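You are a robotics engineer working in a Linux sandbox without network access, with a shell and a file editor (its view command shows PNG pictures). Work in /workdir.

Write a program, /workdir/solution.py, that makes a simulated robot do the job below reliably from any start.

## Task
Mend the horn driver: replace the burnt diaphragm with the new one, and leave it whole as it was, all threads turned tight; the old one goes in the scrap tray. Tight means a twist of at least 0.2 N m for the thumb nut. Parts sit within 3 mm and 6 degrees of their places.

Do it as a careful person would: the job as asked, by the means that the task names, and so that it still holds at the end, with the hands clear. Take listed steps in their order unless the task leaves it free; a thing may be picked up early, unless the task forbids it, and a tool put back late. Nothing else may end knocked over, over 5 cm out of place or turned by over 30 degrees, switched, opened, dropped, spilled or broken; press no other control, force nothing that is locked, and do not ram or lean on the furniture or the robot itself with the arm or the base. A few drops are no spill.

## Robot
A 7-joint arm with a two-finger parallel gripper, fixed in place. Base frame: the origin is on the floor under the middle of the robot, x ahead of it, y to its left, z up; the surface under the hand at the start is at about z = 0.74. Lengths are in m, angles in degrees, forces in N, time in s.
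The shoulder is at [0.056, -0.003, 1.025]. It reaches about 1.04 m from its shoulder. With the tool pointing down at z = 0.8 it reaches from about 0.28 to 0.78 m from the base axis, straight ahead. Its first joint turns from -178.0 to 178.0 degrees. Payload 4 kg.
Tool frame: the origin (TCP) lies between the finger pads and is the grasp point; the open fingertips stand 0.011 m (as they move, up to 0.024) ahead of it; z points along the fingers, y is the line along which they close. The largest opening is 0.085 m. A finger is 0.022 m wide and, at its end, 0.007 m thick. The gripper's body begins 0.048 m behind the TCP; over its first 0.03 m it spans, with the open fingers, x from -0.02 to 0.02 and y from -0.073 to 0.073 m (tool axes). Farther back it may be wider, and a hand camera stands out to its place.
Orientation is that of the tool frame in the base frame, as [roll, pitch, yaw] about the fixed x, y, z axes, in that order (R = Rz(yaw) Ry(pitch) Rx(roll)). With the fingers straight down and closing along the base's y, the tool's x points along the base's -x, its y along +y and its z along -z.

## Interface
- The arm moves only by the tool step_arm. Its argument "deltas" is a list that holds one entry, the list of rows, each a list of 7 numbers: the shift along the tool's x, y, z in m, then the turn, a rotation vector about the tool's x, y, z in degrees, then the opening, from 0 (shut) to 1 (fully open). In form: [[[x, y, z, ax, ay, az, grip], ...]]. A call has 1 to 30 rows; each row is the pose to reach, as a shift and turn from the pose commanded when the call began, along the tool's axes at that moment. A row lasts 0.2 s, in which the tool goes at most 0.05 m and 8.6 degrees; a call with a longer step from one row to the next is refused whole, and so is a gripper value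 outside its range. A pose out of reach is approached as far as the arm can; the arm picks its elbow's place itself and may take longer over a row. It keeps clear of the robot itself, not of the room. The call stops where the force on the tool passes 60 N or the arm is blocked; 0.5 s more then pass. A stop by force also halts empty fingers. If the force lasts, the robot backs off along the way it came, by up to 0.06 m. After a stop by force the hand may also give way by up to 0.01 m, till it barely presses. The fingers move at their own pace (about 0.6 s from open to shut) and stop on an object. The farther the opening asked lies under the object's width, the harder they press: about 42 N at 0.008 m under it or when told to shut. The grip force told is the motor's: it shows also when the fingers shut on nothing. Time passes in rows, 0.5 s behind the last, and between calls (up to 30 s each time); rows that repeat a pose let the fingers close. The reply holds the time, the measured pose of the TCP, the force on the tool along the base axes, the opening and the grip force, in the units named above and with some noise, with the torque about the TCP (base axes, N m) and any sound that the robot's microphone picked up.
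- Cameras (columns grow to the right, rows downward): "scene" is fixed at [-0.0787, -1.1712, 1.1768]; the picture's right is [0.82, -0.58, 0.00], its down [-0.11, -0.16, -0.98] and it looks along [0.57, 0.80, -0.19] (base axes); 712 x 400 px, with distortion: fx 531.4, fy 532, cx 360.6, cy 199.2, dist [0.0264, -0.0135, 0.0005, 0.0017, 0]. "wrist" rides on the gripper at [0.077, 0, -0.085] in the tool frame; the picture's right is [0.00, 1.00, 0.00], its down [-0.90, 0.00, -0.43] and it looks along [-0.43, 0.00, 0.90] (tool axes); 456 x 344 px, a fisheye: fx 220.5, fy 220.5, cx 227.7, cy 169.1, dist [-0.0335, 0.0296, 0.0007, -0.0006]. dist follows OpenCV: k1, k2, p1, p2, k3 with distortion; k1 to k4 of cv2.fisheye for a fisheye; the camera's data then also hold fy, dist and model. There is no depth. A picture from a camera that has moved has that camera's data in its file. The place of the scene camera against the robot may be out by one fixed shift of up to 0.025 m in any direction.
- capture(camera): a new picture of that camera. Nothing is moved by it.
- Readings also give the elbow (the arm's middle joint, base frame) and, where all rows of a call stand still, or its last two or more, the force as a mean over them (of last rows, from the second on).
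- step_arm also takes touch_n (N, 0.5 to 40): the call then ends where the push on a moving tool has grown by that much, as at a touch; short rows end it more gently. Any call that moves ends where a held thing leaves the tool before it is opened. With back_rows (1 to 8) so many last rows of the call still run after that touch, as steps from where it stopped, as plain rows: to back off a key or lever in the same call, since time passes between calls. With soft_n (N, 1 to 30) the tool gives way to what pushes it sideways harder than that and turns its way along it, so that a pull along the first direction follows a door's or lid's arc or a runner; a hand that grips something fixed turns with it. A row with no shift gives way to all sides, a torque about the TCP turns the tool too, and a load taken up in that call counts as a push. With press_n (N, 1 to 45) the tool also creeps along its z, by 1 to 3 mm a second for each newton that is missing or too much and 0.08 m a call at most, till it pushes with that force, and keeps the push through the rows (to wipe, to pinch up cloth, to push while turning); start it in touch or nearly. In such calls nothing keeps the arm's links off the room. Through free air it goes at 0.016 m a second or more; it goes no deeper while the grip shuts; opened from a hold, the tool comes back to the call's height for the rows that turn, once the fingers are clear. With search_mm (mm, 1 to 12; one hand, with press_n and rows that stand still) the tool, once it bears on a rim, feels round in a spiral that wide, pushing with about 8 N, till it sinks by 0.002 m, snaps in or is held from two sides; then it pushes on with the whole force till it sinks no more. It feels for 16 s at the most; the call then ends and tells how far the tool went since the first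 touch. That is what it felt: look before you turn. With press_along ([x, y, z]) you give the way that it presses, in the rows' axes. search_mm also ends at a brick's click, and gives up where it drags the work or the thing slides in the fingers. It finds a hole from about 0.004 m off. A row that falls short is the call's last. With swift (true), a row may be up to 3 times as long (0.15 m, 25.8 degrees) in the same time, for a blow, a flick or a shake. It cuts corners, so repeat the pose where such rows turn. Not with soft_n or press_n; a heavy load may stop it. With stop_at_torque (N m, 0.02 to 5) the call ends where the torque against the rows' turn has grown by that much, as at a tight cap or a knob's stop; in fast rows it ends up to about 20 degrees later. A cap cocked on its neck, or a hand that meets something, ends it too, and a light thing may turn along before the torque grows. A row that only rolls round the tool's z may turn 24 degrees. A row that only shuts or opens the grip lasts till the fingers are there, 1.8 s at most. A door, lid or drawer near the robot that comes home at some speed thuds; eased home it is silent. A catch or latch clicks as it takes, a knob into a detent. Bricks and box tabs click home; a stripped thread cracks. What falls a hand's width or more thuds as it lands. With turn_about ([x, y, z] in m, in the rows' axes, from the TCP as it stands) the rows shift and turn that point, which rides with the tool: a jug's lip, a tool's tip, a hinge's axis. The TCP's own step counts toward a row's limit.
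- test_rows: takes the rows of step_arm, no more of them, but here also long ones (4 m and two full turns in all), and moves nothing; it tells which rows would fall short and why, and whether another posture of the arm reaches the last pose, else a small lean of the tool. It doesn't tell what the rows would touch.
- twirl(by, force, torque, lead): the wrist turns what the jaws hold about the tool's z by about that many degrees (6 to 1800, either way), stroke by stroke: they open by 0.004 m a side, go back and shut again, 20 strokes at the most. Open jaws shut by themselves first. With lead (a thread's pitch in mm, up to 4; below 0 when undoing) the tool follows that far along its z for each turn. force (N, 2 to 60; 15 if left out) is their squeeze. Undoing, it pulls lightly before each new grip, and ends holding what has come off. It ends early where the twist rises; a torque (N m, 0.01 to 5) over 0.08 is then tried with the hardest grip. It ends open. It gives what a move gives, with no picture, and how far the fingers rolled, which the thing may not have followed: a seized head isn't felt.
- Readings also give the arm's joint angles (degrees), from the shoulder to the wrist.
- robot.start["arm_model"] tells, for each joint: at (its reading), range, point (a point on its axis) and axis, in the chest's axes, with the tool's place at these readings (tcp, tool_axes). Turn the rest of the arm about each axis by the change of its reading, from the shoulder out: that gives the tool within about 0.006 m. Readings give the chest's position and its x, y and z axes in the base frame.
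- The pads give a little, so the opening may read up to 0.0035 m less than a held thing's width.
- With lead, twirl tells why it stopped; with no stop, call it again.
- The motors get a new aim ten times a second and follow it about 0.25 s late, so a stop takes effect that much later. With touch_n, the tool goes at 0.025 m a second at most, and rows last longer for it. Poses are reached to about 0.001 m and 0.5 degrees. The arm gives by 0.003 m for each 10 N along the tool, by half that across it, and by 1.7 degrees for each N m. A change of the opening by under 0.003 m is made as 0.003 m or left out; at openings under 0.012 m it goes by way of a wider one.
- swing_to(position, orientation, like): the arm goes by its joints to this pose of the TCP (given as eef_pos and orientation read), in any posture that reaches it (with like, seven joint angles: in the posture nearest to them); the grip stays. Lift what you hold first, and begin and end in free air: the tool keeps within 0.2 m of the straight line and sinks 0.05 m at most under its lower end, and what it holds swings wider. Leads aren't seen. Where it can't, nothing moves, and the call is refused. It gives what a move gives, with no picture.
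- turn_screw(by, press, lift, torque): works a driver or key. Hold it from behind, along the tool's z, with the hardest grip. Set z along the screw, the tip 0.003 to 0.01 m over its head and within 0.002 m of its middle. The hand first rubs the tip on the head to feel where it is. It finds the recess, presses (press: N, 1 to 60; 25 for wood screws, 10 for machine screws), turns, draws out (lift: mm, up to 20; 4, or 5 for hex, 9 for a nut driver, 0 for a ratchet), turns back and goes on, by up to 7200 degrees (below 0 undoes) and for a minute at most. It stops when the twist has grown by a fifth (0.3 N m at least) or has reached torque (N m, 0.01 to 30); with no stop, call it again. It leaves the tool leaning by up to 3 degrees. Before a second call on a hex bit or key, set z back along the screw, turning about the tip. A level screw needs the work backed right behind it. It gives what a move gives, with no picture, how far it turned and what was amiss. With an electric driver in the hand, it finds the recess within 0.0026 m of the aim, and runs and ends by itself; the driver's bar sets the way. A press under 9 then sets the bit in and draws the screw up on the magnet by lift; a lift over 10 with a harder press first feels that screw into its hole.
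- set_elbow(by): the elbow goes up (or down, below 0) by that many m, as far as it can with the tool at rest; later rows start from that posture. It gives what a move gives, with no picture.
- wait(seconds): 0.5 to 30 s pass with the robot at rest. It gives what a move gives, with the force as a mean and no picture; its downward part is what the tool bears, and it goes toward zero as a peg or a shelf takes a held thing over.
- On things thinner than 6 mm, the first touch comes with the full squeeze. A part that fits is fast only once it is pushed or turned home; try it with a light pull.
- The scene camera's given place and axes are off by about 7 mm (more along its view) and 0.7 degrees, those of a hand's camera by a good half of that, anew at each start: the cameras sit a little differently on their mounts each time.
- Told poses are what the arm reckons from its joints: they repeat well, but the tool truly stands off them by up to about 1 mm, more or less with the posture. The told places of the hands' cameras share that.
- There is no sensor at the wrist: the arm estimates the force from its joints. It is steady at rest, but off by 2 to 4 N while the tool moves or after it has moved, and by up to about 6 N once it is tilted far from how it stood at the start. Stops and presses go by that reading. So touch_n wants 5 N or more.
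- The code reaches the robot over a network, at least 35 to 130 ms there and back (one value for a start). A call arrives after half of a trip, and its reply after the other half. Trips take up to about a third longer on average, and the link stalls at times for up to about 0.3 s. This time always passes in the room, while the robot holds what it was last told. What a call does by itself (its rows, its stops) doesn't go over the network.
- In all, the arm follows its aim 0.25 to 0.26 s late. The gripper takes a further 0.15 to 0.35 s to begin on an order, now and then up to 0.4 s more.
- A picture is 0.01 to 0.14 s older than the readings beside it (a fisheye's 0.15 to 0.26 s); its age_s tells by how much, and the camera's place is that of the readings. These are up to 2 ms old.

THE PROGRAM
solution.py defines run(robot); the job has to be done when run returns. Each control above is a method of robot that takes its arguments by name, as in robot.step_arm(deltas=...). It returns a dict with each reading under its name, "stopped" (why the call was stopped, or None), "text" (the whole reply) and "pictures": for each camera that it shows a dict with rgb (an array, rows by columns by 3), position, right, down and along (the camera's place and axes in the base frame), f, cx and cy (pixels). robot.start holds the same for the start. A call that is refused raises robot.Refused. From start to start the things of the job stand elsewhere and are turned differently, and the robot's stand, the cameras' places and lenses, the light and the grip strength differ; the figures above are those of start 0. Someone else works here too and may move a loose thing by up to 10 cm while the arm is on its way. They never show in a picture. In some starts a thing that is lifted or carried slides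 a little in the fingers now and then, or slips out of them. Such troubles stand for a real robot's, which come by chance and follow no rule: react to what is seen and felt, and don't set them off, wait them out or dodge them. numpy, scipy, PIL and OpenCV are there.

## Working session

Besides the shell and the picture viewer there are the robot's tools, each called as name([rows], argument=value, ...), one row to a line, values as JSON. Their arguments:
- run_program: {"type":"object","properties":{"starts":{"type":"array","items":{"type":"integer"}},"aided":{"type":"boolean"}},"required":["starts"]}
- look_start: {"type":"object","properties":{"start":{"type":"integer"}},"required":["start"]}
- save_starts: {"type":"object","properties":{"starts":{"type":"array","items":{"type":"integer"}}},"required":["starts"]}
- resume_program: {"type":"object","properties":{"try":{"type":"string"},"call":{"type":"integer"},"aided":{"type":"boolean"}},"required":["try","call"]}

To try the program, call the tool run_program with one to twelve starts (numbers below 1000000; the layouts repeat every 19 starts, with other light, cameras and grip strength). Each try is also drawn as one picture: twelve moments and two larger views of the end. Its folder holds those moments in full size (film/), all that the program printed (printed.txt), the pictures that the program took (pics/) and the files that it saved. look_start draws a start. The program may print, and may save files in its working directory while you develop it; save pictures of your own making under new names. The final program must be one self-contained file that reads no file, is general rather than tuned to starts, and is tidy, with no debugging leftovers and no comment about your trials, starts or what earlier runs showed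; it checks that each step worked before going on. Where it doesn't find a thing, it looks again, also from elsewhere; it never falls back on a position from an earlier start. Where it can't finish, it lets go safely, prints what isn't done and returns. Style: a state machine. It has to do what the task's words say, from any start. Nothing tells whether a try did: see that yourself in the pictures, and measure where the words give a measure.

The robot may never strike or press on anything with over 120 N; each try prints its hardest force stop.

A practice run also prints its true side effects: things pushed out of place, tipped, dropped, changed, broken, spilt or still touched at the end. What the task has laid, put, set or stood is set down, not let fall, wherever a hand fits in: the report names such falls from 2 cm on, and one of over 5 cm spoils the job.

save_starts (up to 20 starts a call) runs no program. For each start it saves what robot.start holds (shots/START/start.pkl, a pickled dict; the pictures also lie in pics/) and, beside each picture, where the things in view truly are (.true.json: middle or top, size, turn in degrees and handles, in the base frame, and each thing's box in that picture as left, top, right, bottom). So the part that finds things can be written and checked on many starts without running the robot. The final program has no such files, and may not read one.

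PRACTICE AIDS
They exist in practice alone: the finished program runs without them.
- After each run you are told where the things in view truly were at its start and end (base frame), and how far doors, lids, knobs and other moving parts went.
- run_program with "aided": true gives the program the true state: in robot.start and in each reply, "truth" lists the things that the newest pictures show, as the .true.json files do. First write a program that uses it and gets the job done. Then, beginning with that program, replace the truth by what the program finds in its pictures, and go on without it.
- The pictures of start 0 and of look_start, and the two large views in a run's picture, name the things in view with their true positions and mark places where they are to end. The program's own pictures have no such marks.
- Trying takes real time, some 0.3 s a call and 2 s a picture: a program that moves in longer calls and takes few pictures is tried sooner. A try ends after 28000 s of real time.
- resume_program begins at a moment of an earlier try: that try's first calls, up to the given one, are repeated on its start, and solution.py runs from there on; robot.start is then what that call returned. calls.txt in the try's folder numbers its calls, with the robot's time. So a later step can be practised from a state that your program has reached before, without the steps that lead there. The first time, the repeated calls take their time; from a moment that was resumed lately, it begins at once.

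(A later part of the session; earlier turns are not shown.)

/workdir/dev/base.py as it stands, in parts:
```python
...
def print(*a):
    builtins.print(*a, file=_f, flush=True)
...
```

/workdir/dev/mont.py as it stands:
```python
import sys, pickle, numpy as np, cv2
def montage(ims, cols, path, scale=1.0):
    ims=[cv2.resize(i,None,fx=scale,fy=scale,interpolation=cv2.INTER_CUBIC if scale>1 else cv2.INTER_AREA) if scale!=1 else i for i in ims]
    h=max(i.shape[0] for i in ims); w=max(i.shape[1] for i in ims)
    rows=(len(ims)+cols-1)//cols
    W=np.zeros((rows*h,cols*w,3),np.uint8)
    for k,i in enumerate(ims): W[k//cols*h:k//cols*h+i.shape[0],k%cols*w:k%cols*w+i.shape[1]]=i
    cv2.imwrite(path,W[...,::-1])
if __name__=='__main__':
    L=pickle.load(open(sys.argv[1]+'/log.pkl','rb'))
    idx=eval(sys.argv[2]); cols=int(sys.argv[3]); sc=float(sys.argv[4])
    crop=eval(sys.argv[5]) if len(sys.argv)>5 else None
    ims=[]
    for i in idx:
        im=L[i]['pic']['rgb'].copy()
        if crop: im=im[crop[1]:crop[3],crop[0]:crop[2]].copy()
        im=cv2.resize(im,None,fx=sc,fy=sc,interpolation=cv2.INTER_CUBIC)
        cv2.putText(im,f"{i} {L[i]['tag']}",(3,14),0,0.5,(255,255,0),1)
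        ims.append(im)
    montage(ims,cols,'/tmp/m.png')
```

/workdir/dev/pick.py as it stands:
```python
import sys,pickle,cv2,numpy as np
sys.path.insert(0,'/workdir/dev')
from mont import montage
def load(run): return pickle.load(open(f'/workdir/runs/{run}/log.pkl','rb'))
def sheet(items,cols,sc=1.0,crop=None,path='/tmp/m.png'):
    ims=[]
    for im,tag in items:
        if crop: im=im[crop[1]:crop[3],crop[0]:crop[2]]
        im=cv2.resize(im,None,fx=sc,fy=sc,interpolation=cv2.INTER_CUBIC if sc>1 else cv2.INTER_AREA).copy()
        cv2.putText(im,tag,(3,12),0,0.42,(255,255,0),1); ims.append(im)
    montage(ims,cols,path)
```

```bash
cd /workdir; for f in t1 t2 t3 t6; do echo "--- $f"; cat dev/$f.py; done | cut -c1-260 | head -150; ls runs | tail -30; cat runs/013_start23/out.txt | cut -c1-250 | sed -n 1,30p
```

```text
--- t1
from lab import *
res={}; it=[]
for s in (19,20,23,24,25,27,29,33,35,36,37):
    L=load(f'013_start{s}'); M=mount_of(L); t0=time.time()
    V=[mkview(e,M) for e in L[1:6]]; D0=true_driver(L[1])
    def scene(x):
        D=nudged(D0,[x[0]*MM,x[1]*MM,0],UP*x[2])
        return [(MAGNET,D),(COVER,D@pose([0,0,.035]))]+[(NUT,D@pose([*(a*MM),.041])) for a in STUDS], pose(x[3:6]*MM,x[6:9])
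    oth=[(Shape([(0,0,0,28.75,0,34)]),D0)]
    x=adjust(V,scene,[5,5,3,4,4,4,.6,.6,.6],oth,(8,8,6,5,4,3,2,1.5,1.5,1.5))
    print(s,x,round(support(V,scene(x)[0],oth),2),M[:3,3]*1000,round(time.time()-t0,1)); res[s]=x
    if s in(25,29): it+=[(overlay(v,scene(x)[0],oth,3,78),str(s)) for v in V[1:4]]
sheet(it,3); pickle.dump(res,open('/tmp/cal.pkl','wb'))
--- t2
from lab import *
cal=pickle.load(open('/tmp/cal.pkl','rb'))
G={'magnet':(np.arange(0,82,.5),np.arange(-58,14,.5)),'pillar':(np.arange(0,14,.25),np.arange(20,58,.25)),'cover':(np.arange(14,40,.25),np.arange(-3,28,.25)),'eye':(np.arange(0,15,.25),np.arange(-4,12,.25)),'nut':(np.arange(0,16,.25),np.arange(-3,32,.25)),
   'ring':(np.arange(12,32,.25),np.arange(-3,22,.25)),'gasket':(np.arange(16,32,.25),np.arange(-3,12,.25)),'felt':(np.arange(14,28,.25),np.arange(-3,25,.25)),'dia':(np.arange(10,32,.25),np.arange(-3,28,.25)),'burnt':(np.arange(10,32,.25),np.arange(-3,28,.25))}
acc={k:np.zeros((len(g[1]),len(g[0]))) for k,g in G.items()}; cnt={k:0 for k in G}
def add(k,v,T):
    r,z=G[k]; a=np.linspace(0,2*np.pi,40,endpoint=False)+np.random.rand()
    def P(a): return np.stack(np.broadcast_arrays(r[None,:,None]*np.cos(a),r[None,:,None]*np.sin(a),z[:,None,None]),-1)*MM
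    u=v.pixels(placed(T,P(a))); t=unit(v.pixels(placed(T,P(a+.01)))-u)
    c=v.contrast(u,t[...,::-1]*(1,-1)); acc[k]+=(c/(c+.12)).mean(-1); cnt[k]+=1
for s in (20,23,24,25,27,29,35,36):
    L=load(f'013_start{s}'); M=mount_of(L); x=cal[s]; C=pose(x[3:6]*MM,x[6:9]); D=nudged(true_driver(L[1]),[x[0]*MM,x[1]*MM,0],UP*x[2])
    for i,e in enumerate(L):
        if e['cam']!='wrist': continue
        tag=e['tag']
        if not (tag in('cal','bare','over nut','left thumb nut') or tag.startswith(('left','over'))): continue
        v=mkview(e,M,C)
        if i<38 and tag in('cal','over nut'):
            add('magnet',v,D); add('cover',v,D@pose([0,0,.035]))
            if i<6:
                for a in STUDS: add('nut',v,D@pose([*(a*MM),.041]))
        if tag=='bare' or (i<40 and tag.startswith('over') and tag.split()[-1] in('damper','ring','gasket','diaphragm') and apart(e['p'],D[:3,3])<.01):
            if tag=='bare': add('magnet',v,D)
            for a in STUDS: add('pillar',v,D@pose([*(a*MM),0]))
            if 'burnt' in tag: add('burnt',v,D)
        for k,name,sh in (('ring','clamp ring',RING),('gasket','cork gasket',GASKET),('felt','felt damper',FELT),('dia','new diaphragm',DIA),('nut','thumb nut',NUT),('cover','back cover',COVER)):
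            for t in things(e,name):
                if t['tilt']>1 or t['foot_top_z'][0]>.76: continue
                q=np.array([*t['centre'][:2],.748]); T=pose(q,UP*(t['yaw']+90))
                if k=='cover': T=T@pose([-.0153,0,0])
                if np.linalg.norm(q-v.eye)>.24 or not v.shows(q[None]+[0,0,.02])[0]: continue
                sc=lambda y:([(sh,nudged(T,[y[0]*MM,y[1]*MM,0],UP*y[2]))],None)
                y=adjust([v],sc,[.4,.4,.3 if k=='cover' else 1e-3],(),(2,1.5)); T=sc(y)[0][0][1]; add(k,v,T)
                if k=='cover':
                    for a in STUDS: add('eye',v,T@pose([*(a*MM),0]))
print(cnt); pickle.dump((G,acc,cnt),open('/tmp/acc.pkl','wb'))
from scipy.ndimage import maximum_filter
ims=[]
for k,(r,z) in G.items():
    A=acc[k]/cnt[k]; pk=np.argwhere((A==maximum_filter(A,9))&(A>A.min()+.25*(A.max()-A.min())))
    print(k,[(float(r[j]),float(z[i]),round(float(A[i,j]),2)) for i,j in sorted(pk.tolist(),key=lambda p:-A[p[0],p[1]])[:9]])
    im=cv2.applyColorMap((255*(A-A.min())/(A.max()-A.min()))[::-1].astype(np.uint8),cv2.COLORMAP_TURBO)[...,::-1]
    f=min(270/im.shape[1],330/im.shape[0]); ims.append((cv2.resize(im,None,fx=f,fy=f),f'{k} r{r[0]}-{r[-1]:.0f} z{z[0]}-{z[-1]:.0f}'))
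sheet(ims,5)
--- t3
from lab import *
import collections
cal=pickle.load(open('/tmp/cal.pkl','rb'))
SH={'clamp ring':RING,'cork gasket':GASKET,'felt damper':FELT,'new diaphragm':DIA,'burnt diaphragm':DIA,'thumb nut':NUT,'back cover':COVER}
NAME={id(v):k.split()[1] for k,v in SH.items()}; NAME[id(MAGNET)]='magnet'
SEAT={'burnt diaphragm':0,'new diaphragm':0,'cork gasket':9,'clamp ring':17,'felt damper':26.5,'back cover':35}
data=collections.defaultdict(list)
def collect(v,bodies,others=()):
    ow,pts,px,n=visible_edges(v,bodies,others)
    if not len(px): return
    off,cl=v.edge_offsets(px,n,1.75); cs=np.array([(0,0),*STUDS])*MM
    for b,(sh,T) in enumerate(bodies):
        m=ow==b; P=pts[m]; d=P[:,None,:2]-cs; r=np.linalg.norm(d,axis=2); rad=unit(np.c_[P[:,:2],0*P[:,0]]); key=[None]*len(P)
        for (x,y,ri,ro,z0,z1) in sh.tubes:
            dd=P[:,:2]-(x,y); rr=np.hypot(*dd.T)
            for R in (ri,ro):
                for i in np.flatnonzero(abs(rr-R)<2e-6):
                    z=P[i,2]; zz=round(z/MM,1) if min(abs(z-z0),abs(z-z1))<1e-6 else -99
                    key[i]=(NAME[id(sh)],'c' if x==y==0 else 's',round(R/MM,1),zz); rad[i]=[*(dd[i]/rr[i]),0]
        for i in range(len(P)):
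            if key[i] is None:
                a=heading(120*np.round(bearing(P[i])/120)); rad[i]=unit(np.array([*P[i,:2],0])-a*(a@P[i])); key[i]=(NAME[id(sh)],'arm',0,round(P[i,2]/MM,1))
        sr=((v.pixels(placed(T,P+rad*1e-5))-px[m])*n[m]).sum(1)*100; sz=((v.pixels(placed(T,P+UP*1e-5))-px[m])*n[m]).sum(1)*100
        for k,a,c,o,w in zip(key,sr,sz,off[m],cl[m]): data[k].append((a,c,o,w))
for s in eval(sys.argv[1]):
    L=load(f'013_start{s}'); M=mount_of(L); D0=true_driver(L[1]); V=[mkview(e,M) for e in L[1:6]]
    def scene(x):
        D=nudged(D0,[x[0]*MM,x[1]*MM,0],UP*x[2])
        return [(MAGNET,D),(COVER,D@pose([0,0,.035]))]+[(NUT,D@pose([*(a*MM),.041])) for a in STUDS], pose(x[3:6]*MM,x[6:9])
    oth=[(Shape([(0,0,0,28.75,0,34)]),D0)]
    x=adjust(V,scene,[5,5,3,4,4,4,.6,.6,.6],oth,(4,3,2,1.5,1.5,1.5),cal[s]); cal[s]=x; print(s,x,round(support(V,scene(x)[0],oth),2))
    B,C=scene(x); D=B[0][1]
    for v in V: collect(v,B,oth)
    for i,e in enumerate(L):
        tag=e['tag']
        if e['cam']!='wrist' or tag.split()[0] not in('bare','left','over','at','shut'): continue
        v=mkview(e,M,C); name=tag.split(' ',1)[-1]
        if apart(e['p'],D[:3,3])<.01:
            if tag=='bare' or (name in SEAT and name!='back cover' and tag.startswith(('over','left'))): collect(v,[(MAGNET,D)],[(Shape([(0,0,0,28.75,0,8 if tag=='bare' else 40)]),D)])
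            if name not in SEAT: continue
            T=D@pose([0,0,SEAT[name]*MM]); oth=[(DIA,D)] if name=='cork gasket' else [(RING,D@pose([0,0,.017]))] if name=='felt damper' else []
        elif name in SH:
            ts=[t for t in things(e,name) if apart(t['centre'],e['p'])<.02 and t['tilt']<1 and t['foot_top_z'][0]<.7495]
            if not ts: continue
            t=ts[0]; T=pose([*t['centre'][:2],.748],UP*(t['yaw']+90)); oth=[]
            if name=='back cover': T=T@pose([-.0153,0,0])
        else: continue
        sh=SH[name]; sc=lambda y:([(sh,nudged(T,[y[0]*MM,y[1]*MM,0],UP*y[2]))],None)
        y=adjust([v],sc,[.3,.3,.3 if sh is COVER else 1e-3],oth,(2,1.5)); collect(v,sc(y)[0],oth)
for k in sorted(data):
    a=np.array(data[k]); A=a[:,:2]; x=np.zeros(2)
    if len(a)<40: continue
    for it in range(8):
        w=a[:,3]/(1+((a[:,2]-A@x)/.5)**2)**2; H=(A.T*w)@A+np.eye(2)*w.sum()*.01; x=np.linalg.solve(H,(A.T*w)@a[:,2])
    print(k[0],k[1],float(k[2]),float(k[3]),'n',len(a),'d',x,'q %.2f'%(w.mean()))
pickle.dump(cal,open('/tmp/cal.pkl','wb'))
--- t6
from lab import *
import collections
for s in (0,4,8,14):
    st=pickle.load(open(f'/workdir/shots/{s}/start.pkl','rb')); am=st['arm_model']; js=am['joints'] if 'joints' in am else am
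    print(s,st['chest position'],[j['point'] for j in js][:3] if isinstance(js,list) else js.keys())
cal=pickle.load(open('/tmp/cal.pkl','rb')); KN={k.name:k for k in SEAT_HEIGHTS}; R=collections.defaultdict(list)
def tpose(t,k):
    T=pose(t['centre'],UP*(t['yaw']+90)); return T@pose([-.0153*(k is COVER),0,-k.height/2*MM])
for s in (20,23,24,25,27,29,35,36):
    L=load(f'013_start{s}'); M=mount_of(L); x=cal[s]; C=pose(x[3:6]*MM,x[6:9]); hold=None
    for i,e in enumerate(L):
        w=e['tag'].split(' ',1); k=KN.get(w[-1])
        if not k or w[0] not in('over','at','carried','left'): continue
        ts=[t for t in things(e,k.name) if apart(t['centre'],e['p'])<.03]
        if not ts: continue
        t=ts[0]; T0=tpose(t,k); v=mkview(e,M,C); D=true_driver(L[1]); on=apart(t['centre'],D[:3,3])<.08
        if w[0]!='carried':
            if t['tilt']>3: hold=None; continue
            T0[2,3]=.804+SEAT_HEIGHTS[k]*MM if on else .748 if t['foot_top_z'][0]<.75 else .752
            oth=[(RING.shape,D@seat_of(RING))] if on and k is FELT else [(DIAPHRAGM,D)] if on and k is GASKET else []
            sc,T=refine([v],k.shape,nudged(T0,[*np.random.randn(2)*.0012,0]),(4,4,.1,.2,.2,3 if k is COVER else .01),oth)
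            bad=refine([v],k.shape,nudged(T0,.014*heading(np.random.rand()*360)),(4,4,.1,.2,.2,3 if k is COVER else .01),oth)
            R[k.name,w[0],on].append([*(v.tool[:3,:3].T@(T[:3,3]-T0[:3,3]))*1e3,sc,bad[0] if apart(bad[1][:3,3],T[:3,3])>.003 else 0])
            if w[0]=='at': hold=inverse(v.tool)@T; hold[1,3]=0
        elif hold is not None:
            sc,T=refine([v],k.shape,v.tool@hold,(1.5,.3,.7,.7,2,2 if k is COVER else .01),(),v.tool)
            c=placed(T,[0,0,k.height/2*MM])-placed(T0,[0,0,k.height/2*MM]); R[k.name,'carried',on].append([*(v.tool[:3,:3].T@c)*1e3,sc,tilt_of(T)-t['tilt']]); hold=None
for k in sorted(R):
    a=np.array(R[k]); print(f'{k[0]:16s}{k[1]:8s}{int(k[2])} n{len(a):3d} mean',a[:,:3].mean(0).round(1),'sd',a[:,:3].std(0).round(1),'sup %.2f %.2f'%(a[:,3].min(),a[:,3].mean()),'x %.2f %.2f'%(a[:,4].mean(),abs(a[:,4]).max()))
006_start1
007_start1
008_start1
009_start1
010_start1
011_start1
012_start0
012_start10
012_start13
012_start14
012_start16
012_start17
012_start18
012_start3
012_start4
012_start5
012_start6
012_start8
013_start19
013_start20
013_start21
013_start23
013_start24
013_start25
013_start27
013_start29
013_start33
013_start35
013_start36
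013_start37
c [0.666   0.18975] -55.0 Y 5.000000000000025 {'back cover': [0.686, -0.015], 'felt damper': [0.641, 0.36], 'clamp ring': [0.606, -0.205], 'cork gasket': [0.596, -0.305], 0: [0.586, 0.045], 1: [0.586, 0.425], 2: [0.726, -0.125]}
at nut call 13 real 60 t 21.8 [0.7006, 0.1413, 0.8787] [179.9, 0.0, -147.3] F [1.3, -0.3, -0.1] Tz 0.19 open 0.0452 0.1 j [21.1, 57.1, 25.3, 47.5, -21.5, 78.9, -149.7] 
undo call 14 real 104 t 28.4 [0.7, 0.1406, 0.8794] [180.0, 0.2, 172.6] F [0.5, -1.0, -0.8] Tz 0.09 open 0.0249 40.0 j [-3.0, 63.9, -51.6, 46.1, 45.1, 84.3, 141.1] 
undo call 16 real 166 t 41.0 [0.7005, 0.1404, 0.8808] [179.9, 0.2, 172.3] F [0.3, -0.8, 2.0] Tz -0.23 open 0.0249 32.9 j [-2.9, 63.7, -51.2, 45.9, 44.6, 84.3, 141.0] 
undo call 18 real 233 t 53.6 [0.7008, 0.1405, 0.8815] [179.9, 0.1, 172.3] F [0.2, -1.6, -0.5] Tz 0.05 open 0.0249 33.1 j [-2.8, 63.7, -51.1, 45.6, 44.5, 84.5, 141.2] 
undo call 20 real 299 t 66.1 [0.7007, 0.1403, 0.8825] [-180.0, 0.2, 172.6] F [1.5, -1.6, -0.1] Tz 0.04 open 0.0249 32.5 j [-5.4, 68.4, -67.3, 45.3, 59.2, 90.1, 136.9] 
undo call 22 real 360 t 78.5 [0.7006, 0.1404, 0.8834] [180.0, 0.2, 172.4] F [2.2, 0.2, -1.4] Tz -0.19 open 0.0252 32.8 j [-4.4, 66.1, -60.0, 45.5, 52.6, 87.5, 138.6] 
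undo call 24 real 429 t 91.1 [0.7008, 0.1406, 0.8842] [180.0, 0.1, 172.4] F [0.2, 0.1, -1.0] Tz -0.16 open 0.0252 33.2 j [-4.3, 66.2, -60.2, 45.0, 52.7, 87.9, 138.8] 
undo call 26 real 489 t 103.8 [0.7009, 0.1407, 0.8846] [-180.0, 0.2, 172.7] F [1.2, 0.2, -0.7] Tz 0.05 open 0.0255 33.3 j [-4.2, 66.0, -59.8, 45.2, 52.3, 87.7, 139.1] 
   hand thumb nut [ 1.   0.2 19.6] tilt 0 yaw -53.0 open 0.0255 33.3
pull call 28 real 501 t 105.0 [0.7005, 0.1409, 0.8882] [-179.9, 0.2, 172.5] F [1.1, -0.1, -0.8] Tz -0.2 open 0.0255 33.2 j [-4.1, 65.7, -59.7, 44.9, 52.1, 88.0, 139.0] 
   hand thumb nut [ 0.4  0.5 20.3] tilt 0 yaw 19.0 open 0.0255 33.3
    >> 118.3 {'stopped in row 12': "the force on the tool changed by as much as was asked; the commanded pose now lies on the row's line, as far along as the tool got"} stopped in row 12: the force on the tool changed by as much as was asked; the com
   touch thumb nut 0.0005 True
   left {'name': 'thumb nut', 'centre': [0.585, 0.045, 0.762], 'size': [0.026, 0.025, 0.028], 'yaw': 19.0, 'tilt': 0, 'foot_top_z': [0.748, 0.776]}
at nut call 39 real 569 t 124.6 [0.6914, 0.2439, 0.8782] [-179.9, 0.0, -138.7] F [1.2, -0.9, 0.3] Tz -0.09 open 0.0452 0.0 j [22.2, 60.3, 3.8, 38.1, -3.2, 81.7, -158.5] 
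undo call 40 real 624 t 131.3 [0.6911, 0.2439, 0.8791] [-179.9, 0.0, -179.0] F [1.4, 0.7, 0.4] Tz -0.14 open 0.0252 39.9 j [8.3, 68.3, -56.5, 36.5, 50.9, 89.7, 143.1] 
undo call 42 real 684 t 144.0 [0.6912, 0.2439, 0.88] [179.9, 0.2, -179.0] F [0.7, -0.6, 0.0] Tz -0.08 open 0.0255 33.9 j [7.9, 68.1, -56.9, 37.0, 51.1, 89.4, 142.8] 
undo call 44 real 741 t 157.0 [0.6916, 0.2438, 0.8806] [179.9, 0.2, -178.7] F [0.3, -0.3, -0.1] Tz -0.46 open 0.0255 33.3 j [7.4, 69.5, -62.7, 36.6, 56.4, 91.2, 141.9] 
undo call 46 real 784 t 169.8 [0.6916, 0.2438, 0.8808] [179.9, 0.2, -178.7] F [1.1, 0.0, -1.4] Tz -0.31 open 0.0255 33.3 j [7.4, 69.3, -61.8, 36.6, 55.6, 91.0, 142.2] 
undo call 48 real 827 t 182.4 [0.6914, 0.2439, 0.8827] [179.9, 0.2, -178.9] F [0.7, 0.4, -0.2] Tz -0.1 open 0.0255 36.0 j [8.6, 67.0, -52.7, 36.8, 47.1, 88.6, 144.0] 
undo call 50 real 869 t 195.2 [0.6914, 0.2439, 0.8835] [179.9, 0.2, -178.9] F [0.3, -0.2, -1.3] Tz -0.15 open 0.0255 36.2 j [8.4, 67.5, -54.9, 36.4, 49.1, 89.4, 143.6] 
undo call 52 real 912 t 208.0 [0.6919, 0.2435, 0.8843] [179.8, 0.0, -178.9] F [2.1, -0.2, 0.1] Tz -0.19 open 0.0252 40.0 j [8.5, 67.5, -54.5, 35.9, 48.7, 89.6, 144.1] 
   hand thumb nut [ 0.9  0.4 19.3] tilt 0 yaw -64.0 open 0.0252 40.0
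pull call 54 real 921 t 209.2 [0.6915, 0.2441, 0.8883] [179.8, 0.0, -179.0] F [1.7, 0.1, -1.4] Tz -0.07 open 0.0252 40.0 j [8.8, 67.3, -54.4, 35.4, 48.5, 90.1, 144.1] 
   hand thumb nut [ 0.4 -0.7 19.1] tilt 0 yaw -136.0 open 0.0252 39.7
    >> 216.6 {'stopped in row 11': "the force on the tool changed by as much as was asked; the commanded pose now lies on the row's line, as far along as the tool got"} stopped in row 11: the force on the tool changed by as much as was asked; the com
   touch thumb nut 0.0003 True
   left {'name': 'thumb nut', 'centre': [0.585, 0.425, 0.762], 'size': [0.026, 0.025, 0.028], 'yaw': -136.0, 'tilt': 0, 'foot_top_z': [0.748, 0.776]}
at nut call 65 real 961 t 228.0 [0.606, 0.1844, 0.878] [179.9, -0.2, -141.2] F [1.4, 0.4, -0.3] Tz -0.21 open 0.0452 0.0 j [21.0, 44.4, 4.8, 71.6, -3.8, 64.3, -157.1] 
```

```bash
cd /workdir; cat > /tmp/v.py <<'E'
import sys; sys.path.insert(0,'dev')
from pick import *
L=load('013_start23')
print([ (i,e['tag']) for i,e in enumerate(L)])
idx=[0,1,2,5,6,8,30,31,32,60,61,98]
sheet([(L[i]['pic']['rgb'],f"{i} {L[i]['tag']}") for i in idx if L[i]['cam']=='wrist'],4,0.85)
E
python /tmp/v.py
```

```text
[(0, 'survey'), (1, 'cal'), (2, 'cal'), (3, 'cal'), (4, 'cal'), (5, 'over nut'), (6, 'free nut'), (7, 'carried thumb nut'), (8, 'left thumb nut'), (9, 'over nut'), (10, 'free nut'), (11, 'carried thumb nut'), (12, 'left thumb nut'), (13, 'over nut'), (14, 'free nut'), (15, 'carried thumb nut'), (16, 'left thumb nut'), (17, 'over back cover'), (18, 'at back cover'), (19, 'shut back cover'), (20, 'carried back cover'), (21, 'left back cover'), (22, 'over felt damper'), (23, 'at felt damper'), (24, 'shut felt damper'), (25, 'carried felt damper'), (26, 'left felt damper'), (27, 'over clamp ring'), (28, 'at clamp ring'), (29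, 'shut clamp ring'), (30, 'carried clamp ring'), (31, 'left clamp ring'), (32, 'over cork gasket'), (33, 'at cork gasket'), (34, 'shut cork gasket'), (35, 'carried cork gasket'), (36, 'left cork gasket'), (37, 'over burnt diaphragm'), (38, 'at burnt diaphragm'), (39, 'shut burnt diaphragm'), (40, 'tray'), (41, 'carried burnt diaphragm'), (42, 'left burnt diaphragm'), (43, 'bare'), (44, 'over new diaphragm'), (45, 'at new diaphragm'), (46, 'shut new diaphragm'), (47, 'carried new diaphragm'), (48, 'seated new diaphragm'), (49, 'left new diaphragm'), (50, 'over cork gasket'), (51, 'at cork gasket'), (52, 'shut cork gasket'), (53, 'carried cork gasket'), (54, 'seated cork gasket'), (55, 'left cork gasket'), (56, 'over clamp ring'), (57, 'at clamp ring'), (58, 'shut clamp ring'), (59, 'carried clamp ring'), (60, 'seated clamp ring'), (61, 'left clamp ring'), (62, 'over felt damper'), (63, 'at felt damper'), (64, 'shut felt damper'), (65, 'carried felt damper'), (66, 'seated felt damper'), (67, 'left felt damper'), (68, 'over back cover'), (69, 'at back cover'), (70, 'shut back cover'), (71, 'carried back cover'), (72, 'seated back cover'), (73, 'left back cover'), (74, 'over thumb nut'), (75, 'at thumb nut'), (76, 'shut thumb nut'), (77, 'carried thumb nut'), (78, 'seated thumb nut'), (79, 'turned nut'), (80, 'turned nut'), (81, 'tight nut'), (82, 'over thumb nut'), (83, 'at thumb nut'), (84, 'shut thumb nut'), (85, 'carried thumb nut'), (86, 'seated thumb nut'), (87, 'turned nut'), (88, 'turned nut'), (89, 'tight nut'), (90, 'over thumb nut'), (91, 'at thumb nut'), (92, 'shut thumb nut'), (93, 'carried thumb nut'), (94, 'seated thumb nut'), (95, 'turned nut'), (96, 'turned nut'), (97, 'tight nut'), (98, 'end'), (99, 'end')]
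```

View /tmp/m.png

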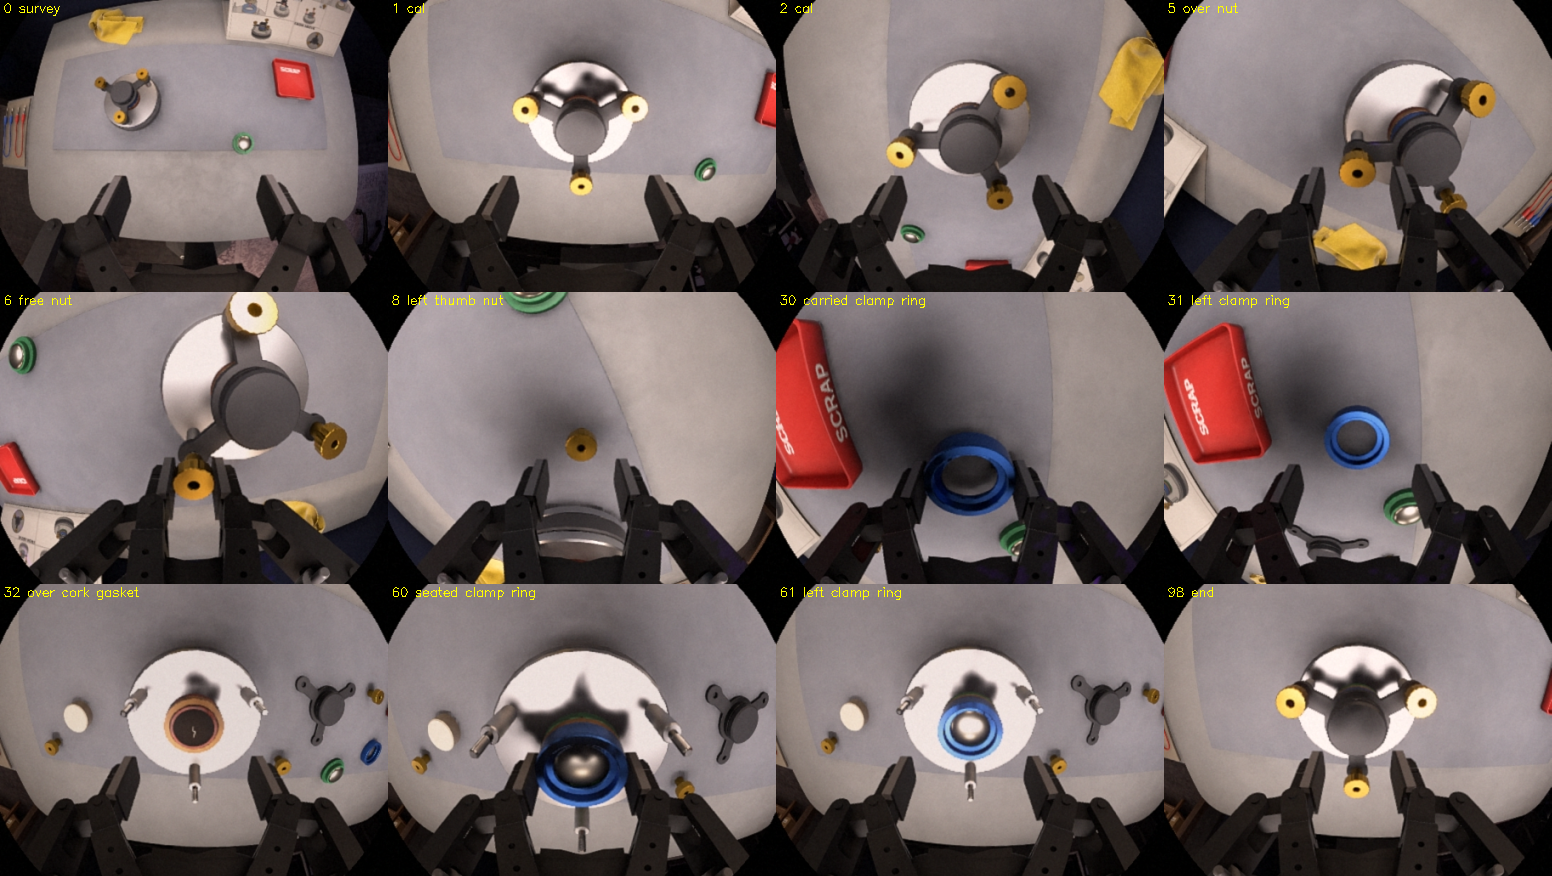

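```bash
cd /workdir; for f in t4 t5; do echo "--- $f"; cat dev/$f.py; done | cut -c1-240; python - <<'E'
import pickle
st=pickle.load(open('/workdir/shots/0/start.pkl','rb'))
print({k:(v if k not in('pictures','text','arm_model','truth') else '...') for k,v in st.items()})
print(st['arm_model'])
print(st['pictures']['wrist'].keys())
E
grep -h -A3 "twirl\|LOST" runs/013_start19/out.txt runs/013_start20/out.txt | cut -c1-330 | head -24; grep -h ">>" runs/013_start*/out.txt | sed 's/.*} //' | sed 's/row [0-9]*/row N/' | cut -c1-200 | sort | uniq -c
```

```text
--- t4
from lab import *
import collections
cal=pickle.load(open('/tmp/cal.pkl','rb'))
SH={'clamp ring':RING,'cork gasket':GASKET,'felt damper':FELT,'new diaphragm':DIA,'burnt diaphragm':DIA,'thumb nut':NUT,'back cover':COVER}
SPOT={'clamp ring':(26,17),'cork gasket':(26,8),'felt damper':(12,19.5),'new diaphragm':(25.5,9),'burnt diaphragm':(25.5,9),'thumb nut':(8,28),'back cover':(15,24)}
S=collections.defaultdict(list); rng=np.random.default_rng(0)
for s in (19,20,23,24,25,27,29,33,35,36,37):
    L=load(f'013_start{s}'); M=mount_of(L); x=cal[s]; C=pose(x[3:6]*MM,x[6:9]); mat=things(L[0],'grey bench mat')[0]; TM=pose([*mat['centre'][:2],.748],UP*mat['yaw']); rows=[]
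    for i,e in enumerate(L):
        if e['cam']!='wrist' or e['tag'].split()[0] not in('survey','cal','left','over','lost','bare','tight'): continue
        v=mkview(e,M,C); im=cv2.GaussianBlur(v.rgb.astype(np.float32),(0,0),.7)
        def col(P,b=()): return sample(im,v.pixels(P[v.shows(P,b)]))
        D=true_driver(L[1]); drv=[(Shape([(0,0,0,80,-56,70)],edged=False),D)]
        m=col(placed(TM,np.c_[rng.uniform(-.42,.42,600),rng.uniform(-.15,.15,600),np.zeros(600)]),drv)
        if len(m)<100: continue
        g=np.median(m,0); rows.append(g)
        def put(k,c):
            if len(c): S[k].append(np.c_[np.log((c+6)/(g+6)),np.full(len(c),s),c.max(1)])
        put('mat',m[:40]); put('table',col(placed(TM,np.c_[rng.uniform(-.3,.3,40),rng.uniform(-.26,-.17,40),np.full(40,-.008)]),drv))
        a=np.linspace(0,6.28,16)
        for n,(r,z) in SPOT.items():
            for t in things(e,n):
                if t['tilt']>2 or (t['foot_top_z'][0]>.76 and n not in('thumb nut','back cover')): continue
                T=pose([*t['centre'][:2],t['foot_top_z'][0]],UP*(t['yaw']+90))
                if n=='back cover': T=T@pose([-.0153,0,0])
                if np.linalg.norm(T[:3,3]-v.eye)<.36: put(n,col(placed(T,np.c_[r*np.cos(a),r*np.sin(a),0*a+z+.3]*MM),[(SH[n],T)]+(drv if T[2,3]<.8 else [])))
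        for t in e['truth']:
            if t['name']=='scrap tray' and 'top' in t: put('tray',col(np.array(t['top'])+np.c_[rng.uniform(-.05,.05,(20,2)),np.zeros(20)],drv))
            if t['name']=='yellow duster' and 'centre' in t: put('duster',col(np.array(t['centre'])+np.c_[rng.uniform(-.02,.02,(10,2)),np.zeros(10)],drv))
    rows=np.array(rows); print(s,'mat',np.median(rows,0),'G range',rows[:,1].min().round(),rows[:,1].max().round(),'chroma sd',np.log(rows[:,[0,2]]/rows[:,[1]]).std(0).round(3)*100)
im=np.zeros((700,1100,3),np.uint8); cols=dict(zip(['clamp ring','cork gasket','felt damper','new diaphragm','burnt diaphragm','thumb nut','back cover','mat','table','tray','duster'],[(60,120,255),(255,130,0),(255,255,255),(0,255,0),(255,0,2
for k,v in S.items():
    a=np.vstack(v); c=np.exp(a[:,:3]); mx=c.max(1); sat=1-c.min(1)/mx; hue=np.degrees(np.arctan2(np.sqrt(3)*(c[:,1]-c[:,2]),2*c[:,0]-c[:,1]-c[:,2])); hue=(hue+60)%360-60
    q=lambda x:np.percentile(x,[3,15,50,85,97]); print(f'{k:16s} hue',q(hue).round(),'sat',q(sat),'val',q(mx))
    for h,t in list(zip(hue,sat))[::max(1,len(hue)//2500)]: cv2.circle(im,(int((h+60)*3.05) if 0 else int(np.interp(h,[-60,-20,80,300],[0,60,760,1100])),int(690-t*690)),1,cols[k],-1)
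cv2.imwrite('/tmp/m.png',im[...,::-1])
--- t5
from lab import *
cal=pickle.load(open('/tmp/cal.pkl','rb')); it=[]
runs=[f'013_start{s}' for s in (19,21,23,24,27,33)]
for run in runs:
    L=load(run); M=mount_of(L); e=L[0]; v=mkview(e,M); t0=time.time(); grey=bench_grey(v,.748)
    sc,D=spot_driver(v,.804,grey); D0=true_driver(e); t1=time.time()
    pc=part_chart(v,NEW,.748,grey); pk=peaks(pc,.12,.03); nd=things(e,'new diaphragm')[0]['centre']
    T=spot_tray(v,.748,grey); tt=[t for x in L for t in x['truth'] if t['name']=='scrap tray' and 'top' in t][0]
    col,seen=merged_chart([v],.748,grey,[(Shape([(0,0,0,82,-56,72)],edged=False),D)]); hsv=hsv_of(blur(col,.8),grey)
    plain=seen&(hsv[...,1]<.14)&(hsv[...,2]>.5)&(hsv[...,2]<1.4)
    ms,TM=spot_mat(col,plain,np.array([*D[:2,3],.748])); mat=[t for x in L for t in things(x,'grey bench mat')][0]
    print(run[4:],'drv %.2f'%sc,(D[:2,3]-D0[:2,3])*1e3,round(wrap(bearing(D[:,0])-bearing(D0[:,0]),120)),'new %.2f'%pc.max(),len(pk),(pk[0,:2]-nd[:2])*1e3,'tray',None if T is None else ((T[:2,3]-tt['top'][:2])*1e3).round(),None if T is None
    im=col.clip(0,255).astype(np.uint8); im[~plain]=im[~plain]*.6+(60,0,60)
    cv2.polylines(im,[cell_of(placed(TM,np.c_[MAT_HALF*[(1,1),(1,-1),(-1,-1),(-1,1)],np.zeros(4)])).astype(np.int32)],True,(0,255,0),1)
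    it.append((im[::-1,::-1].copy(),run))
sheet(it,3,.62)
{'stopped': None, 'text': '...', 'time_s': 0.0, 'eef_pos': [0.3066, -0.3131, 1.0801], 'orientation': [-179.9, 0.0, -180.0], 'wrist_force': [0.0, 0.0, 0.0], 'torque': [0.0, 0.0, 0.0], 'opening': 0.0851, 'gripper_force': 0.1, 'joint angles': [-51.2, 12.0, 0.9, 86.6, -0.1, 81.4, -127.9], 'elbow': [0.1101, -0.0709, 1.4359], 'chest position': [-0.0, 0.0001, 1.0249], 'chest axes': [[1.0, -0.0004, 0.0], [0.0004, 1.0, 0.0], [0.0, 0.0, 1.0]], 'pictures': '...', 'arm_model': '...'}
{'at': [-51.25, 11.95, 0.86, 86.59, -0.13, 81.4, -127.88], 'range': [[-175.0, 175.0], [-126.0, 126.0], [-175.0, 175.0], [2.0, 145.0], [-175.0, 175.0], [-117.0, 117.0], [-175.0, 175.0]], 'point': [[0.06, 0.0, -0.1284], [0.0558, -0.0034, 0.0], [0.0781, -0.0413, 0.2058], [0.1104, -0.0714, 0.4116], [0.242, -0.2302, 0.3806], [0.3065, -0.3127, 0.3649], [0.3066, -0.3128, 0.1974]], 'axis': [[0.0, 0.0, 1.0], [0.7799, 0.626, 0.0], [-0.1296, 0.1615, -0.9783], [0.7889, 0.6145, -0.0031], [-0.6073, 0.7805, 0.1485], [0.7891, 0.6142, -0.0008], [0.0001, 0.0013, 1.0]], 'slides': [False, False, False, False, False, False, False], 'tcp': [0.3066, -0.313, 0.0554], 'tool_axes': [[-1.0, -0.0003, 0.0001], [-0.0003, 1.0, -0.0013], [-0.0001, -0.0013, -1.0]]}
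dict_keys(['position', 'right', 'down', 'along', 'f', 'cx', 'cy', 'fy', 'dist', 'model', 'age_s', 'rgb'])
LOST thumb nut
lost call 30 real 507 t 112.6 [0.5752, -0.2776, 0.915] [179.9, -0.1, -80.8] F [0.0, 0.2, 0.7] Tz -0.14 open 0.0134 0.1 j [-34.9, 44.4, -13.6, 65.8, 10.2, 70.9, -59.1] STOP
   now [{'name': 'thumb nut', 'centre': [0.528, -0.31, 0.762], 'size': [0.026, 0.025, 0.028], 'yaw': 150.0, 'tilt': 180, 'foot_top_z': [0.748, 0.776]}, {'name': 'thumb nut', 'centre': [0.605, 0.063, 0.859], 'size': [0.026, 0.025, 0.028], 'yaw': -118.0, 'tilt': 0, 'foot_top_z': [0.845, 0.873]}, {'name': 'thumb nut', 'centre': [0.
ABORT dropped badly
--
LOST cork gasket
lost call 132 real 1390 t 365.4 [0.5099, -0.2958, 0.8985] [-179.9, 0.3, -103.5] F [-1.0, 0.0, -0.6] Tz 0.05 open 0.0487 0.0 j [-37.8, 38.6, -7.3, 79.4, 4.7, 62.2, -73.6] STOP
   now [{'name': 'cork gasket', 'centre': [0.513, -0.278, 0.752], 'size': [0.058, 0.057, 0.008], 'yaw': 114.0, 'tilt': 0, 'foot_top_z': [0.748, 0.756]}]
MOVED cork gasket 0.019 {'name': 'cork gasket', 'centre': [0.518, -0.296, 0.752], 'size': [0.058, 0.057, 0.008], 'yaw': 114.0, 'tilt': 0, 'foot_top_z': [0.748, 0.756]}
--
twirl call 274 real 2091 t 626.9 [0.6329, -0.0405, 0.8758] [-180.0, 0.2, -26.3] F [-1.0, -0.3, 0.8] Tz 0.17 open 0.0383 0.0 j [-24.7, 51.8, -43.5, 71.1, 34.9, 70.3, -45.4] STOP
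   tight {'name': 'thumb nut', 'centre': [0.633, -0.04, 0.859], 'size': [0.026, 0.025, 0.028], 'yaw': -62.0, 'tilt': 0, 'foot_top_z': [0.844, 0.873]}
   hand thumb nut [-0.1  0.1 18.4] tilt 0 yaw 148.0 open 0.0455 0.1
shut thumb nut call 281 real 2106 t 632.5 [0.7211, -0.1035, 0.781] [-179.8, 0.0, -28.9] F [-1.5, 0.3, 0.3] Tz -0.03 open 0.0249 35.7 j [-21.5, 69.2, -39.4, 47.3, 38.2, 73.1, -36.5] 
--
twirl call 305 real 2409 t 735.1 [0.5583, 0.0334, 0.8763] [-180.0, 0.2, -18.8] F [-0.2, 0.5, -1.1] Tz 0.03 open 0.0383 0.1 j [-19.4, 41.9, -39.2, 88.9, 29.0, 60.0, -46.2] STOP
   tight {'name': 'thumb nut', 'centre': [0.559, 0.033, 0.859], 'size': [0.026, 0.025, 0.028], 'yaw': -54.0, 'tilt': 0, 'foot_top_z': [0.845, 0.873]}
   hand thumb nut [ 0.6  0.3 18.8] tilt 0 yaw -65.0 open 0.0455 0.1
shut thumb nut call 312 real 2427 t 743.7 [0.4991, 0.1233, 0.781] [179.8, -0.1, 116.7] F [-0.4, 1.2, -1.5] Tz 0.09 open 0.0249 35.3 j [-20.4, 60.0, -63.0, 102.6, 62.4, 60.3, 49.2] 
--
twirl call 336 real 2709 t 840.0 [0.5317, -0.0669, 0.8767] [-180.0, -0.1, -32.2] F [-0.4, -0.2, 0.2] Tz 0.03 open 0.0383 0.0 j [-31.3, 38.4, -37.2, 94.1, 26.8, 56.5, -47.1] STOP
   tight {'name': 'thumb nut', 'centre': [0.532, -0.067, 0.859], 'size': [0.026, 0.025, 0.028], 'yaw': -66.0, 'tilt': 0, 'foot_top_z': [0.845, 0.873]}
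end call 342 real 2721 t 845.3 [0.5737, -0.0257, 1.0003] [179.9, -0.2, 45.1] F [-1.7, -0.1, -1.3] Tz 0.01 open 0.0455 0.0 j [-32.6, 41.9, -59.5, 73.5, 35.3, 83.3, 21.5] 
    128 stopped in row N: the force on the tool changed by as much as was asked; the commanded pose now lies on the row's line, as far along as the tool got
      5 stopped in row N: the held thing left the tool; the commanded pose is now the measured one
     24 the twist at the wrist rose to the torque asked for
```

```bash
cd /workdir; grep -h "shut felt\|hand felt" runs/013_start2*/out.txt | cut -c1-200 | head -8; ls runs/013_start23; cat runs/013_start23/printed.txt | head; ls runs/011_start1; cat dev/e9.py | tail -32 | cut -c1-220; tail -25 runs/011_start1/out.txt | cut -c1-230
```

```text
   hand felt damper [ 1.2  1.1 20.8] tilt 0 yaw -105.0 open 0.0621 0.0
shut felt damper call 103 real 1263 t 322.6 [0.5734, -0.025, 0.8612] [179.9, 0.2, 45.2] F [-2.3, -0.2, 0.5] Tz 0.1 open 0.0371 3.5 j [-27.9, 46.8, -45.1, 86.7, 36.0, 61.9, 19.7] 
   hand felt damper [ 1.2 -0.3 21.2] tilt 0 yaw -104.0 open 0.0371 3.5
   hand felt damper [ 0.5  0.  20.9] tilt 0 yaw 153.0 open 0.0371 2.8
   hand felt damper [ 0.3 -0.7 20. ] tilt 0 yaw 153.0 open 0.0621 0.1
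shut felt damper call 222 real 1685 t 491.9 [0.6648, -0.1699, 0.7791] [-179.9, 0.0, -58.4] F [-0.9, -1.9, 1.4] Tz 0.03 open 0.0371 3.7 j [-20.9, 58.7, -11.5, 62.2, 11.3, 60.0, -49.2] 
   hand felt damper [ 0.2 -0.1 21.1] tilt 0 yaw 154.0 open 0.0371 3.7
   hand felt damper [ 1.  -0.2 21.5] tilt 0 yaw -102.0 open 0.0371 2.6
calls.txt
film
film.png
log.pkl
out.txt
pics
printed.txt
solution.py
calls.txt
film
film.png
log.pkl
out.txt
pics
printed.txt
solution.py
def run(robot):
    a = Arm(robot)
    def lean(yaw, t, az=0):
        ax = Rot.from_euler('z', az, degrees=True).apply([0, -1, 0])
        return Rot.from_rotvec(np.radians(t) * ax) * down(yaw)
    a.show('start')
    try:
        a.take(robot.swing_to(position=[0.43, 0.03, 1.10], orientation=lean(0, 25).as_euler('xyz', degrees=True).tolist(), like=[0, 0, 0, 95, 0, 60, 0]))
    except robot.Refused as e:
        print('refused', e); return
    a.show('swung'); a.words()
    a.snap('survey'); print('TRUTH', a.truth)
    a.snap('scene', 'scene')
    c = np.array(a.thing('driver magnet')[0]['centre']); th = a.thing('driver magnet')[0]['yaw'] + 90
    nd = np.array(a.thing('new diaphragm')[0]['centre'])
    az = np.degrees(np.arctan2(c[1], c[0] - 0.06))
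    y0 = min([(th + 180 + 120 * k + 180) % 360 - 180 for k in range(3)], key=lambda y: abs(y - az))
    a.move([c[0] - 0.06, c[1], 1.0], lean(az, 10, az), turn=8.5); a.show('mid'); a.snap('mid')
    for y, z in [(y0, 0.93), (y0 + 90, 0.93), (y0, 0.905), (y0 - 90, 0.93)]:
        a.move([c[0], c[1], z], down(y), turn=8.5); a.show('cal'); a.snap('cal')
    a.grip = 0.0
    a.move([c[0], c[1], 0.897], down(y0), turn=8.5); a.snap('closed')
    a.move([c[0], c[1], 0.880], down(y0), step=0.001, touch_n=6); a.show('touch')
    a.grip = 0.9
    a.move([c[0], c[1], 0.93], down(y0))
    a.move([nd[0], nd[1], 0.93], down(0)); a.snap('nd high')
    a.move([nd[0], nd[1], 0.82], down(0)); a.snap('nd')
    a.move([nd[0], nd[1], 0.82], down(-90), turn=8.5); a.snap('nd')
    a.move([nd[0], nd[1], 0.9], down(-90))
    a.move([0.60, -0.25, 0.9], down(-90)); a.snap('tray')
    a.snap('scene', 'scene')
    a.save()
step [-0.01, -0.1] yaw 76.0 40.1 0.0252
    nut -146.0 [0.844, 0.873] mag -105.0
step [0.32, 0.17] yaw 70.3 39.5 0.0244
    nut -146.0 [0.844, 0.873] mag -105.0
long [0.05, -0.16] yaw 10.0 39.6 0.0256
    nut -148.0 [0.845, 0.873] mag -105.0
open [-0.04, -0.02] yaw 9.9 0.0 0.0343
    nut -147.0 [0.844, 0.873] mag -105.0
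hard [0.05, -0.09] yaw 9.9 40.0 0.0256
undo [0.02] yaw 15.4 39.4 0.0256
    nut -147.0 [0.844, 0.873] mag -105.0
undo [-0.08] yaw 21.6 39.8 0.0256
    nut -147.0 [0.844, 0.873] mag -105.0
undo [0.03] yaw 27.8 39.6 0.0252
    nut -147.0 [0.844, 0.873] mag -105.0
undo [-0.09] yaw 33.6 40.1 0.0244
    nut -147.0 [0.844, 0.873] mag -105.0
undo [-0.23] yaw 39.1 40.0 0.0248
    nut -144.0 [0.844, 0.873] mag -105.0
undo [-0.16] yaw 45.3 39.3 0.0248
    nut -138.0 [0.845, 0.873] mag -105.0
undo [-0.2] yaw 51.5 40.3 0.0248
    nut -132.0 [0.845, 0.873] mag -105.0
undo [-0.3] yaw 57.5 39.3 0.0248
    nut -125.0 [0.845, 0.873] mag -105.0
```

```bash
cd /workdir; grep -l "stop_at_torque\|test_rows\|search_mm" dev/*.py; grep -h "fall short\|fell short\|out of reach\|as far as" -r runs/*/out.txt runs/*/printed.txt runs/*/calls.txt 2>/dev/null | grep -v "as far along" | cut -c1-400 | sort | uniq -c | sort -rn | head; python - <<'E'
import json,glob
for s in (0,6,14):
    f=glob.glob(f'/workdir/shots/{s}/pics/*scene*.true.json')[0]
    d=json.load(open(f)); d=d if isinstance(d,list) else d.get('things',d)
    print(s)
    for t in d: print('  ',{k:v for k,v in t.items() if k not in('box','handles')})
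E
```

```text
dev/aided.py
dev/e6.py
dev/e7.py
0
   {'name': 'driver magnet', 'centre': [0.607, 0.003, 0.803], 'size': [0.152, 0.152, 0.111], 'yaw': -118.0, 'tilt': 0, 'foot_top_z': [0.748, 0.859]}
   {'name': 'new diaphragm', 'centre': [0.53, -0.19, 0.76], 'size': [0.058, 0.057, 0.025], 'yaw': -107.0, 'tilt': 0, 'foot_top_z': [0.748, 0.773]}
   {'name': 'cork gasket', 'centre': [0.607, 0.003, 0.817], 'size': [0.058, 0.057, 0.008], 'yaw': -118.0, 'tilt': 0, 'foot_top_z': [0.813, 0.821]}
   {'name': 'clamp ring', 'centre': [0.607, 0.003, 0.829], 'size': [0.058, 0.057, 0.017], 'yaw': -118.0, 'tilt': 0, 'foot_top_z': [0.821, 0.838]}
   {'name': 'back cover', 'centre': [0.621, -0.004, 0.851], 'size': [0.127, 0.114, 0.024], 'yaw': -118.0, 'tilt': 0, 'foot_top_z': [0.839, 0.863]}
   {'name': 'thumb nut', 'centre': [0.66, -0.025, 0.859], 'size': [0.026, 0.025, 0.028], 'yaw': -118.0, 'tilt': 0, 'foot_top_z': [0.845, 0.873]}
   {'name': 'thumb nut', 'centre': [0.605, 0.063, 0.859], 'size': [0.026, 0.025, 0.028], 'yaw': -118.0, 'tilt': 0, 'foot_top_z': [0.845, 0.873]}
   {'name': 'thumb nut', 'centre': [0.556, -0.029, 0.859], 'size': [0.026, 0.025, 0.028], 'yaw': -118.0, 'tilt': 0, 'foot_top_z': [0.845, 0.873]}
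   {'name': 'burnt diaphragm', 'centre': [0.607, 0.003, 0.816], 'size': [0.058, 0.057, 0.025], 'yaw': -118.0, 'tilt': 0, 'foot_top_z': [0.804, 0.829]}
   {'name': 'scrap tray', 'top': [0.715, -0.33, 0.752], 'size': [0.122, 0.112], 'yaw': -90.0}
6
   {'name': 'driver magnet', 'centre': [0.635, 0.072, 0.803], 'size': [0.152, 0.152, 0.111], 'yaw': -105.0, 'tilt': 0, 'foot_top_z': [0.748, 0.859]}
   {'name': 'new diaphragm', 'centre': [0.448, -0.112, 0.759], 'size': [0.058, 0.057, 0.025], 'yaw': -132.0, 'tilt': 14, 'foot_top_z': [0.737, 0.781]}
   {'name': 'cork gasket', 'centre': [0.635, 0.072, 0.817], 'size': [0.058, 0.057, 0.008], 'yaw': -105.0, 'tilt': 0, 'foot_top_z': [0.813, 0.821]}
   {'name': 'clamp ring', 'centre': [0.635, 0.072, 0.829], 'size': [0.058, 0.057, 0.017], 'yaw': -105.0, 'tilt': 0, 'foot_top_z': [0.821, 0.838]}
   {'name': 'back cover', 'centre': [0.65, 0.068, 0.851], 'size': [0.127, 0.114, 0.024], 'yaw': -105.0, 'tilt': 0, 'foot_top_z': [0.839, 0.863]}
   {'name': 'thumb nut', 'centre': [0.693, 0.056, 0.859], 'size': [0.026, 0.025, 0.028], 'yaw': -105.0, 'tilt': 0, 'foot_top_z': [0.845, 0.873]}
   {'name': 'thumb nut', 'centre': [0.62, 0.13, 0.859], 'size': [0.026, 0.025, 0.028], 'yaw': -105.0, 'tilt': 0, 'foot_top_z': [0.845, 0.873]}
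   {'name': 'thumb nut', 'centre': [0.593, 0.029, 0.859], 'size': [0.026, 0.025, 0.028], 'yaw': -105.0, 'tilt': 0, 'foot_top_z': [0.845, 0.873]}
   {'name': 'burnt diaphragm', 'centre': [0.635, 0.072, 0.816], 'size': [0.058, 0.057, 0.025], 'yaw': -105.0, 'tilt': 0, 'foot_top_z': [0.804, 0.829]}
   {'name': 'scrap tray', 'top': [0.665, -0.28, 0.752], 'size': [0.122, 0.112], 'yaw': -90.0}
   {'name': 'scrap tray', 'centre': [0.665, -0.28, 0.76], 'size': [0.13, 0.12, 0.025], 'yaw': -90.0, 'tilt': 0, 'foot_top_z': [0.748, 0.773]}
14
   {'name': 'driver magnet', 'centre': [0.713, 0.003, 0.803], 'size': [0.152, 0.152, 0.111], 'yaw': -110.0, 'tilt': 0, 'foot_top_z': [0.748, 0.859]}
   {'name': 'new diaphragm', 'centre': [0.573, -0.154, 0.76], 'size': [0.058, 0.057, 0.025], 'yaw': 131.0, 'tilt': 0, 'foot_top_z': [0.748, 0.773]}
   {'name': 'cork gasket', 'centre': [0.713, 0.003, 0.817], 'size': [0.058, 0.057, 0.008], 'yaw': -110.0, 'tilt': 0, 'foot_top_z': [0.813, 0.821]}
   {'name': 'clamp ring', 'centre': [0.713, 0.003, 0.829], 'size': [0.058, 0.057, 0.017], 'yaw': -110.0, 'tilt': 0, 'foot_top_z': [0.821, 0.838]}
   {'name': 'back cover', 'centre': [0.727, -0.002, 0.851], 'size': [0.127, 0.114, 0.024], 'yaw': -110.0, 'tilt': 0, 'foot_top_z': [0.839, 0.863]}
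   {'name': 'thumb nut', 'centre': [0.769, -0.017, 0.859], 'size': [0.026, 0.025, 0.028], 'yaw': -110.0, 'tilt': 0, 'foot_top_z': [0.845, 0.873]}
   {'name': 'thumb nut', 'centre': [0.702, 0.062, 0.859], 'size': [0.026, 0.025, 0.028], 'yaw': -110.0, 'tilt': 0, 'foot_top_z': [0.845, 0.873]}
   {'name': 'thumb nut', 'centre': [0.667, -0.035, 0.859], 'size': [0.026, 0.025, 0.028], 'yaw': -110.0, 'tilt': 0, 'foot_top_z': [0.845, 0.873]}
   {'name': 'burnt diaphragm', 'centre': [0.713, 0.003, 0.816], 'size': [0.058, 0.057, 0.025], 'yaw': -110.0, 'tilt': 0, 'foot_top_z': [0.804, 0.829]}
   {'name': 'scrap tray', 'top': [0.687, -0.343, 0.752], 'size': [0.122, 0.112], 'yaw': -90.0}
```

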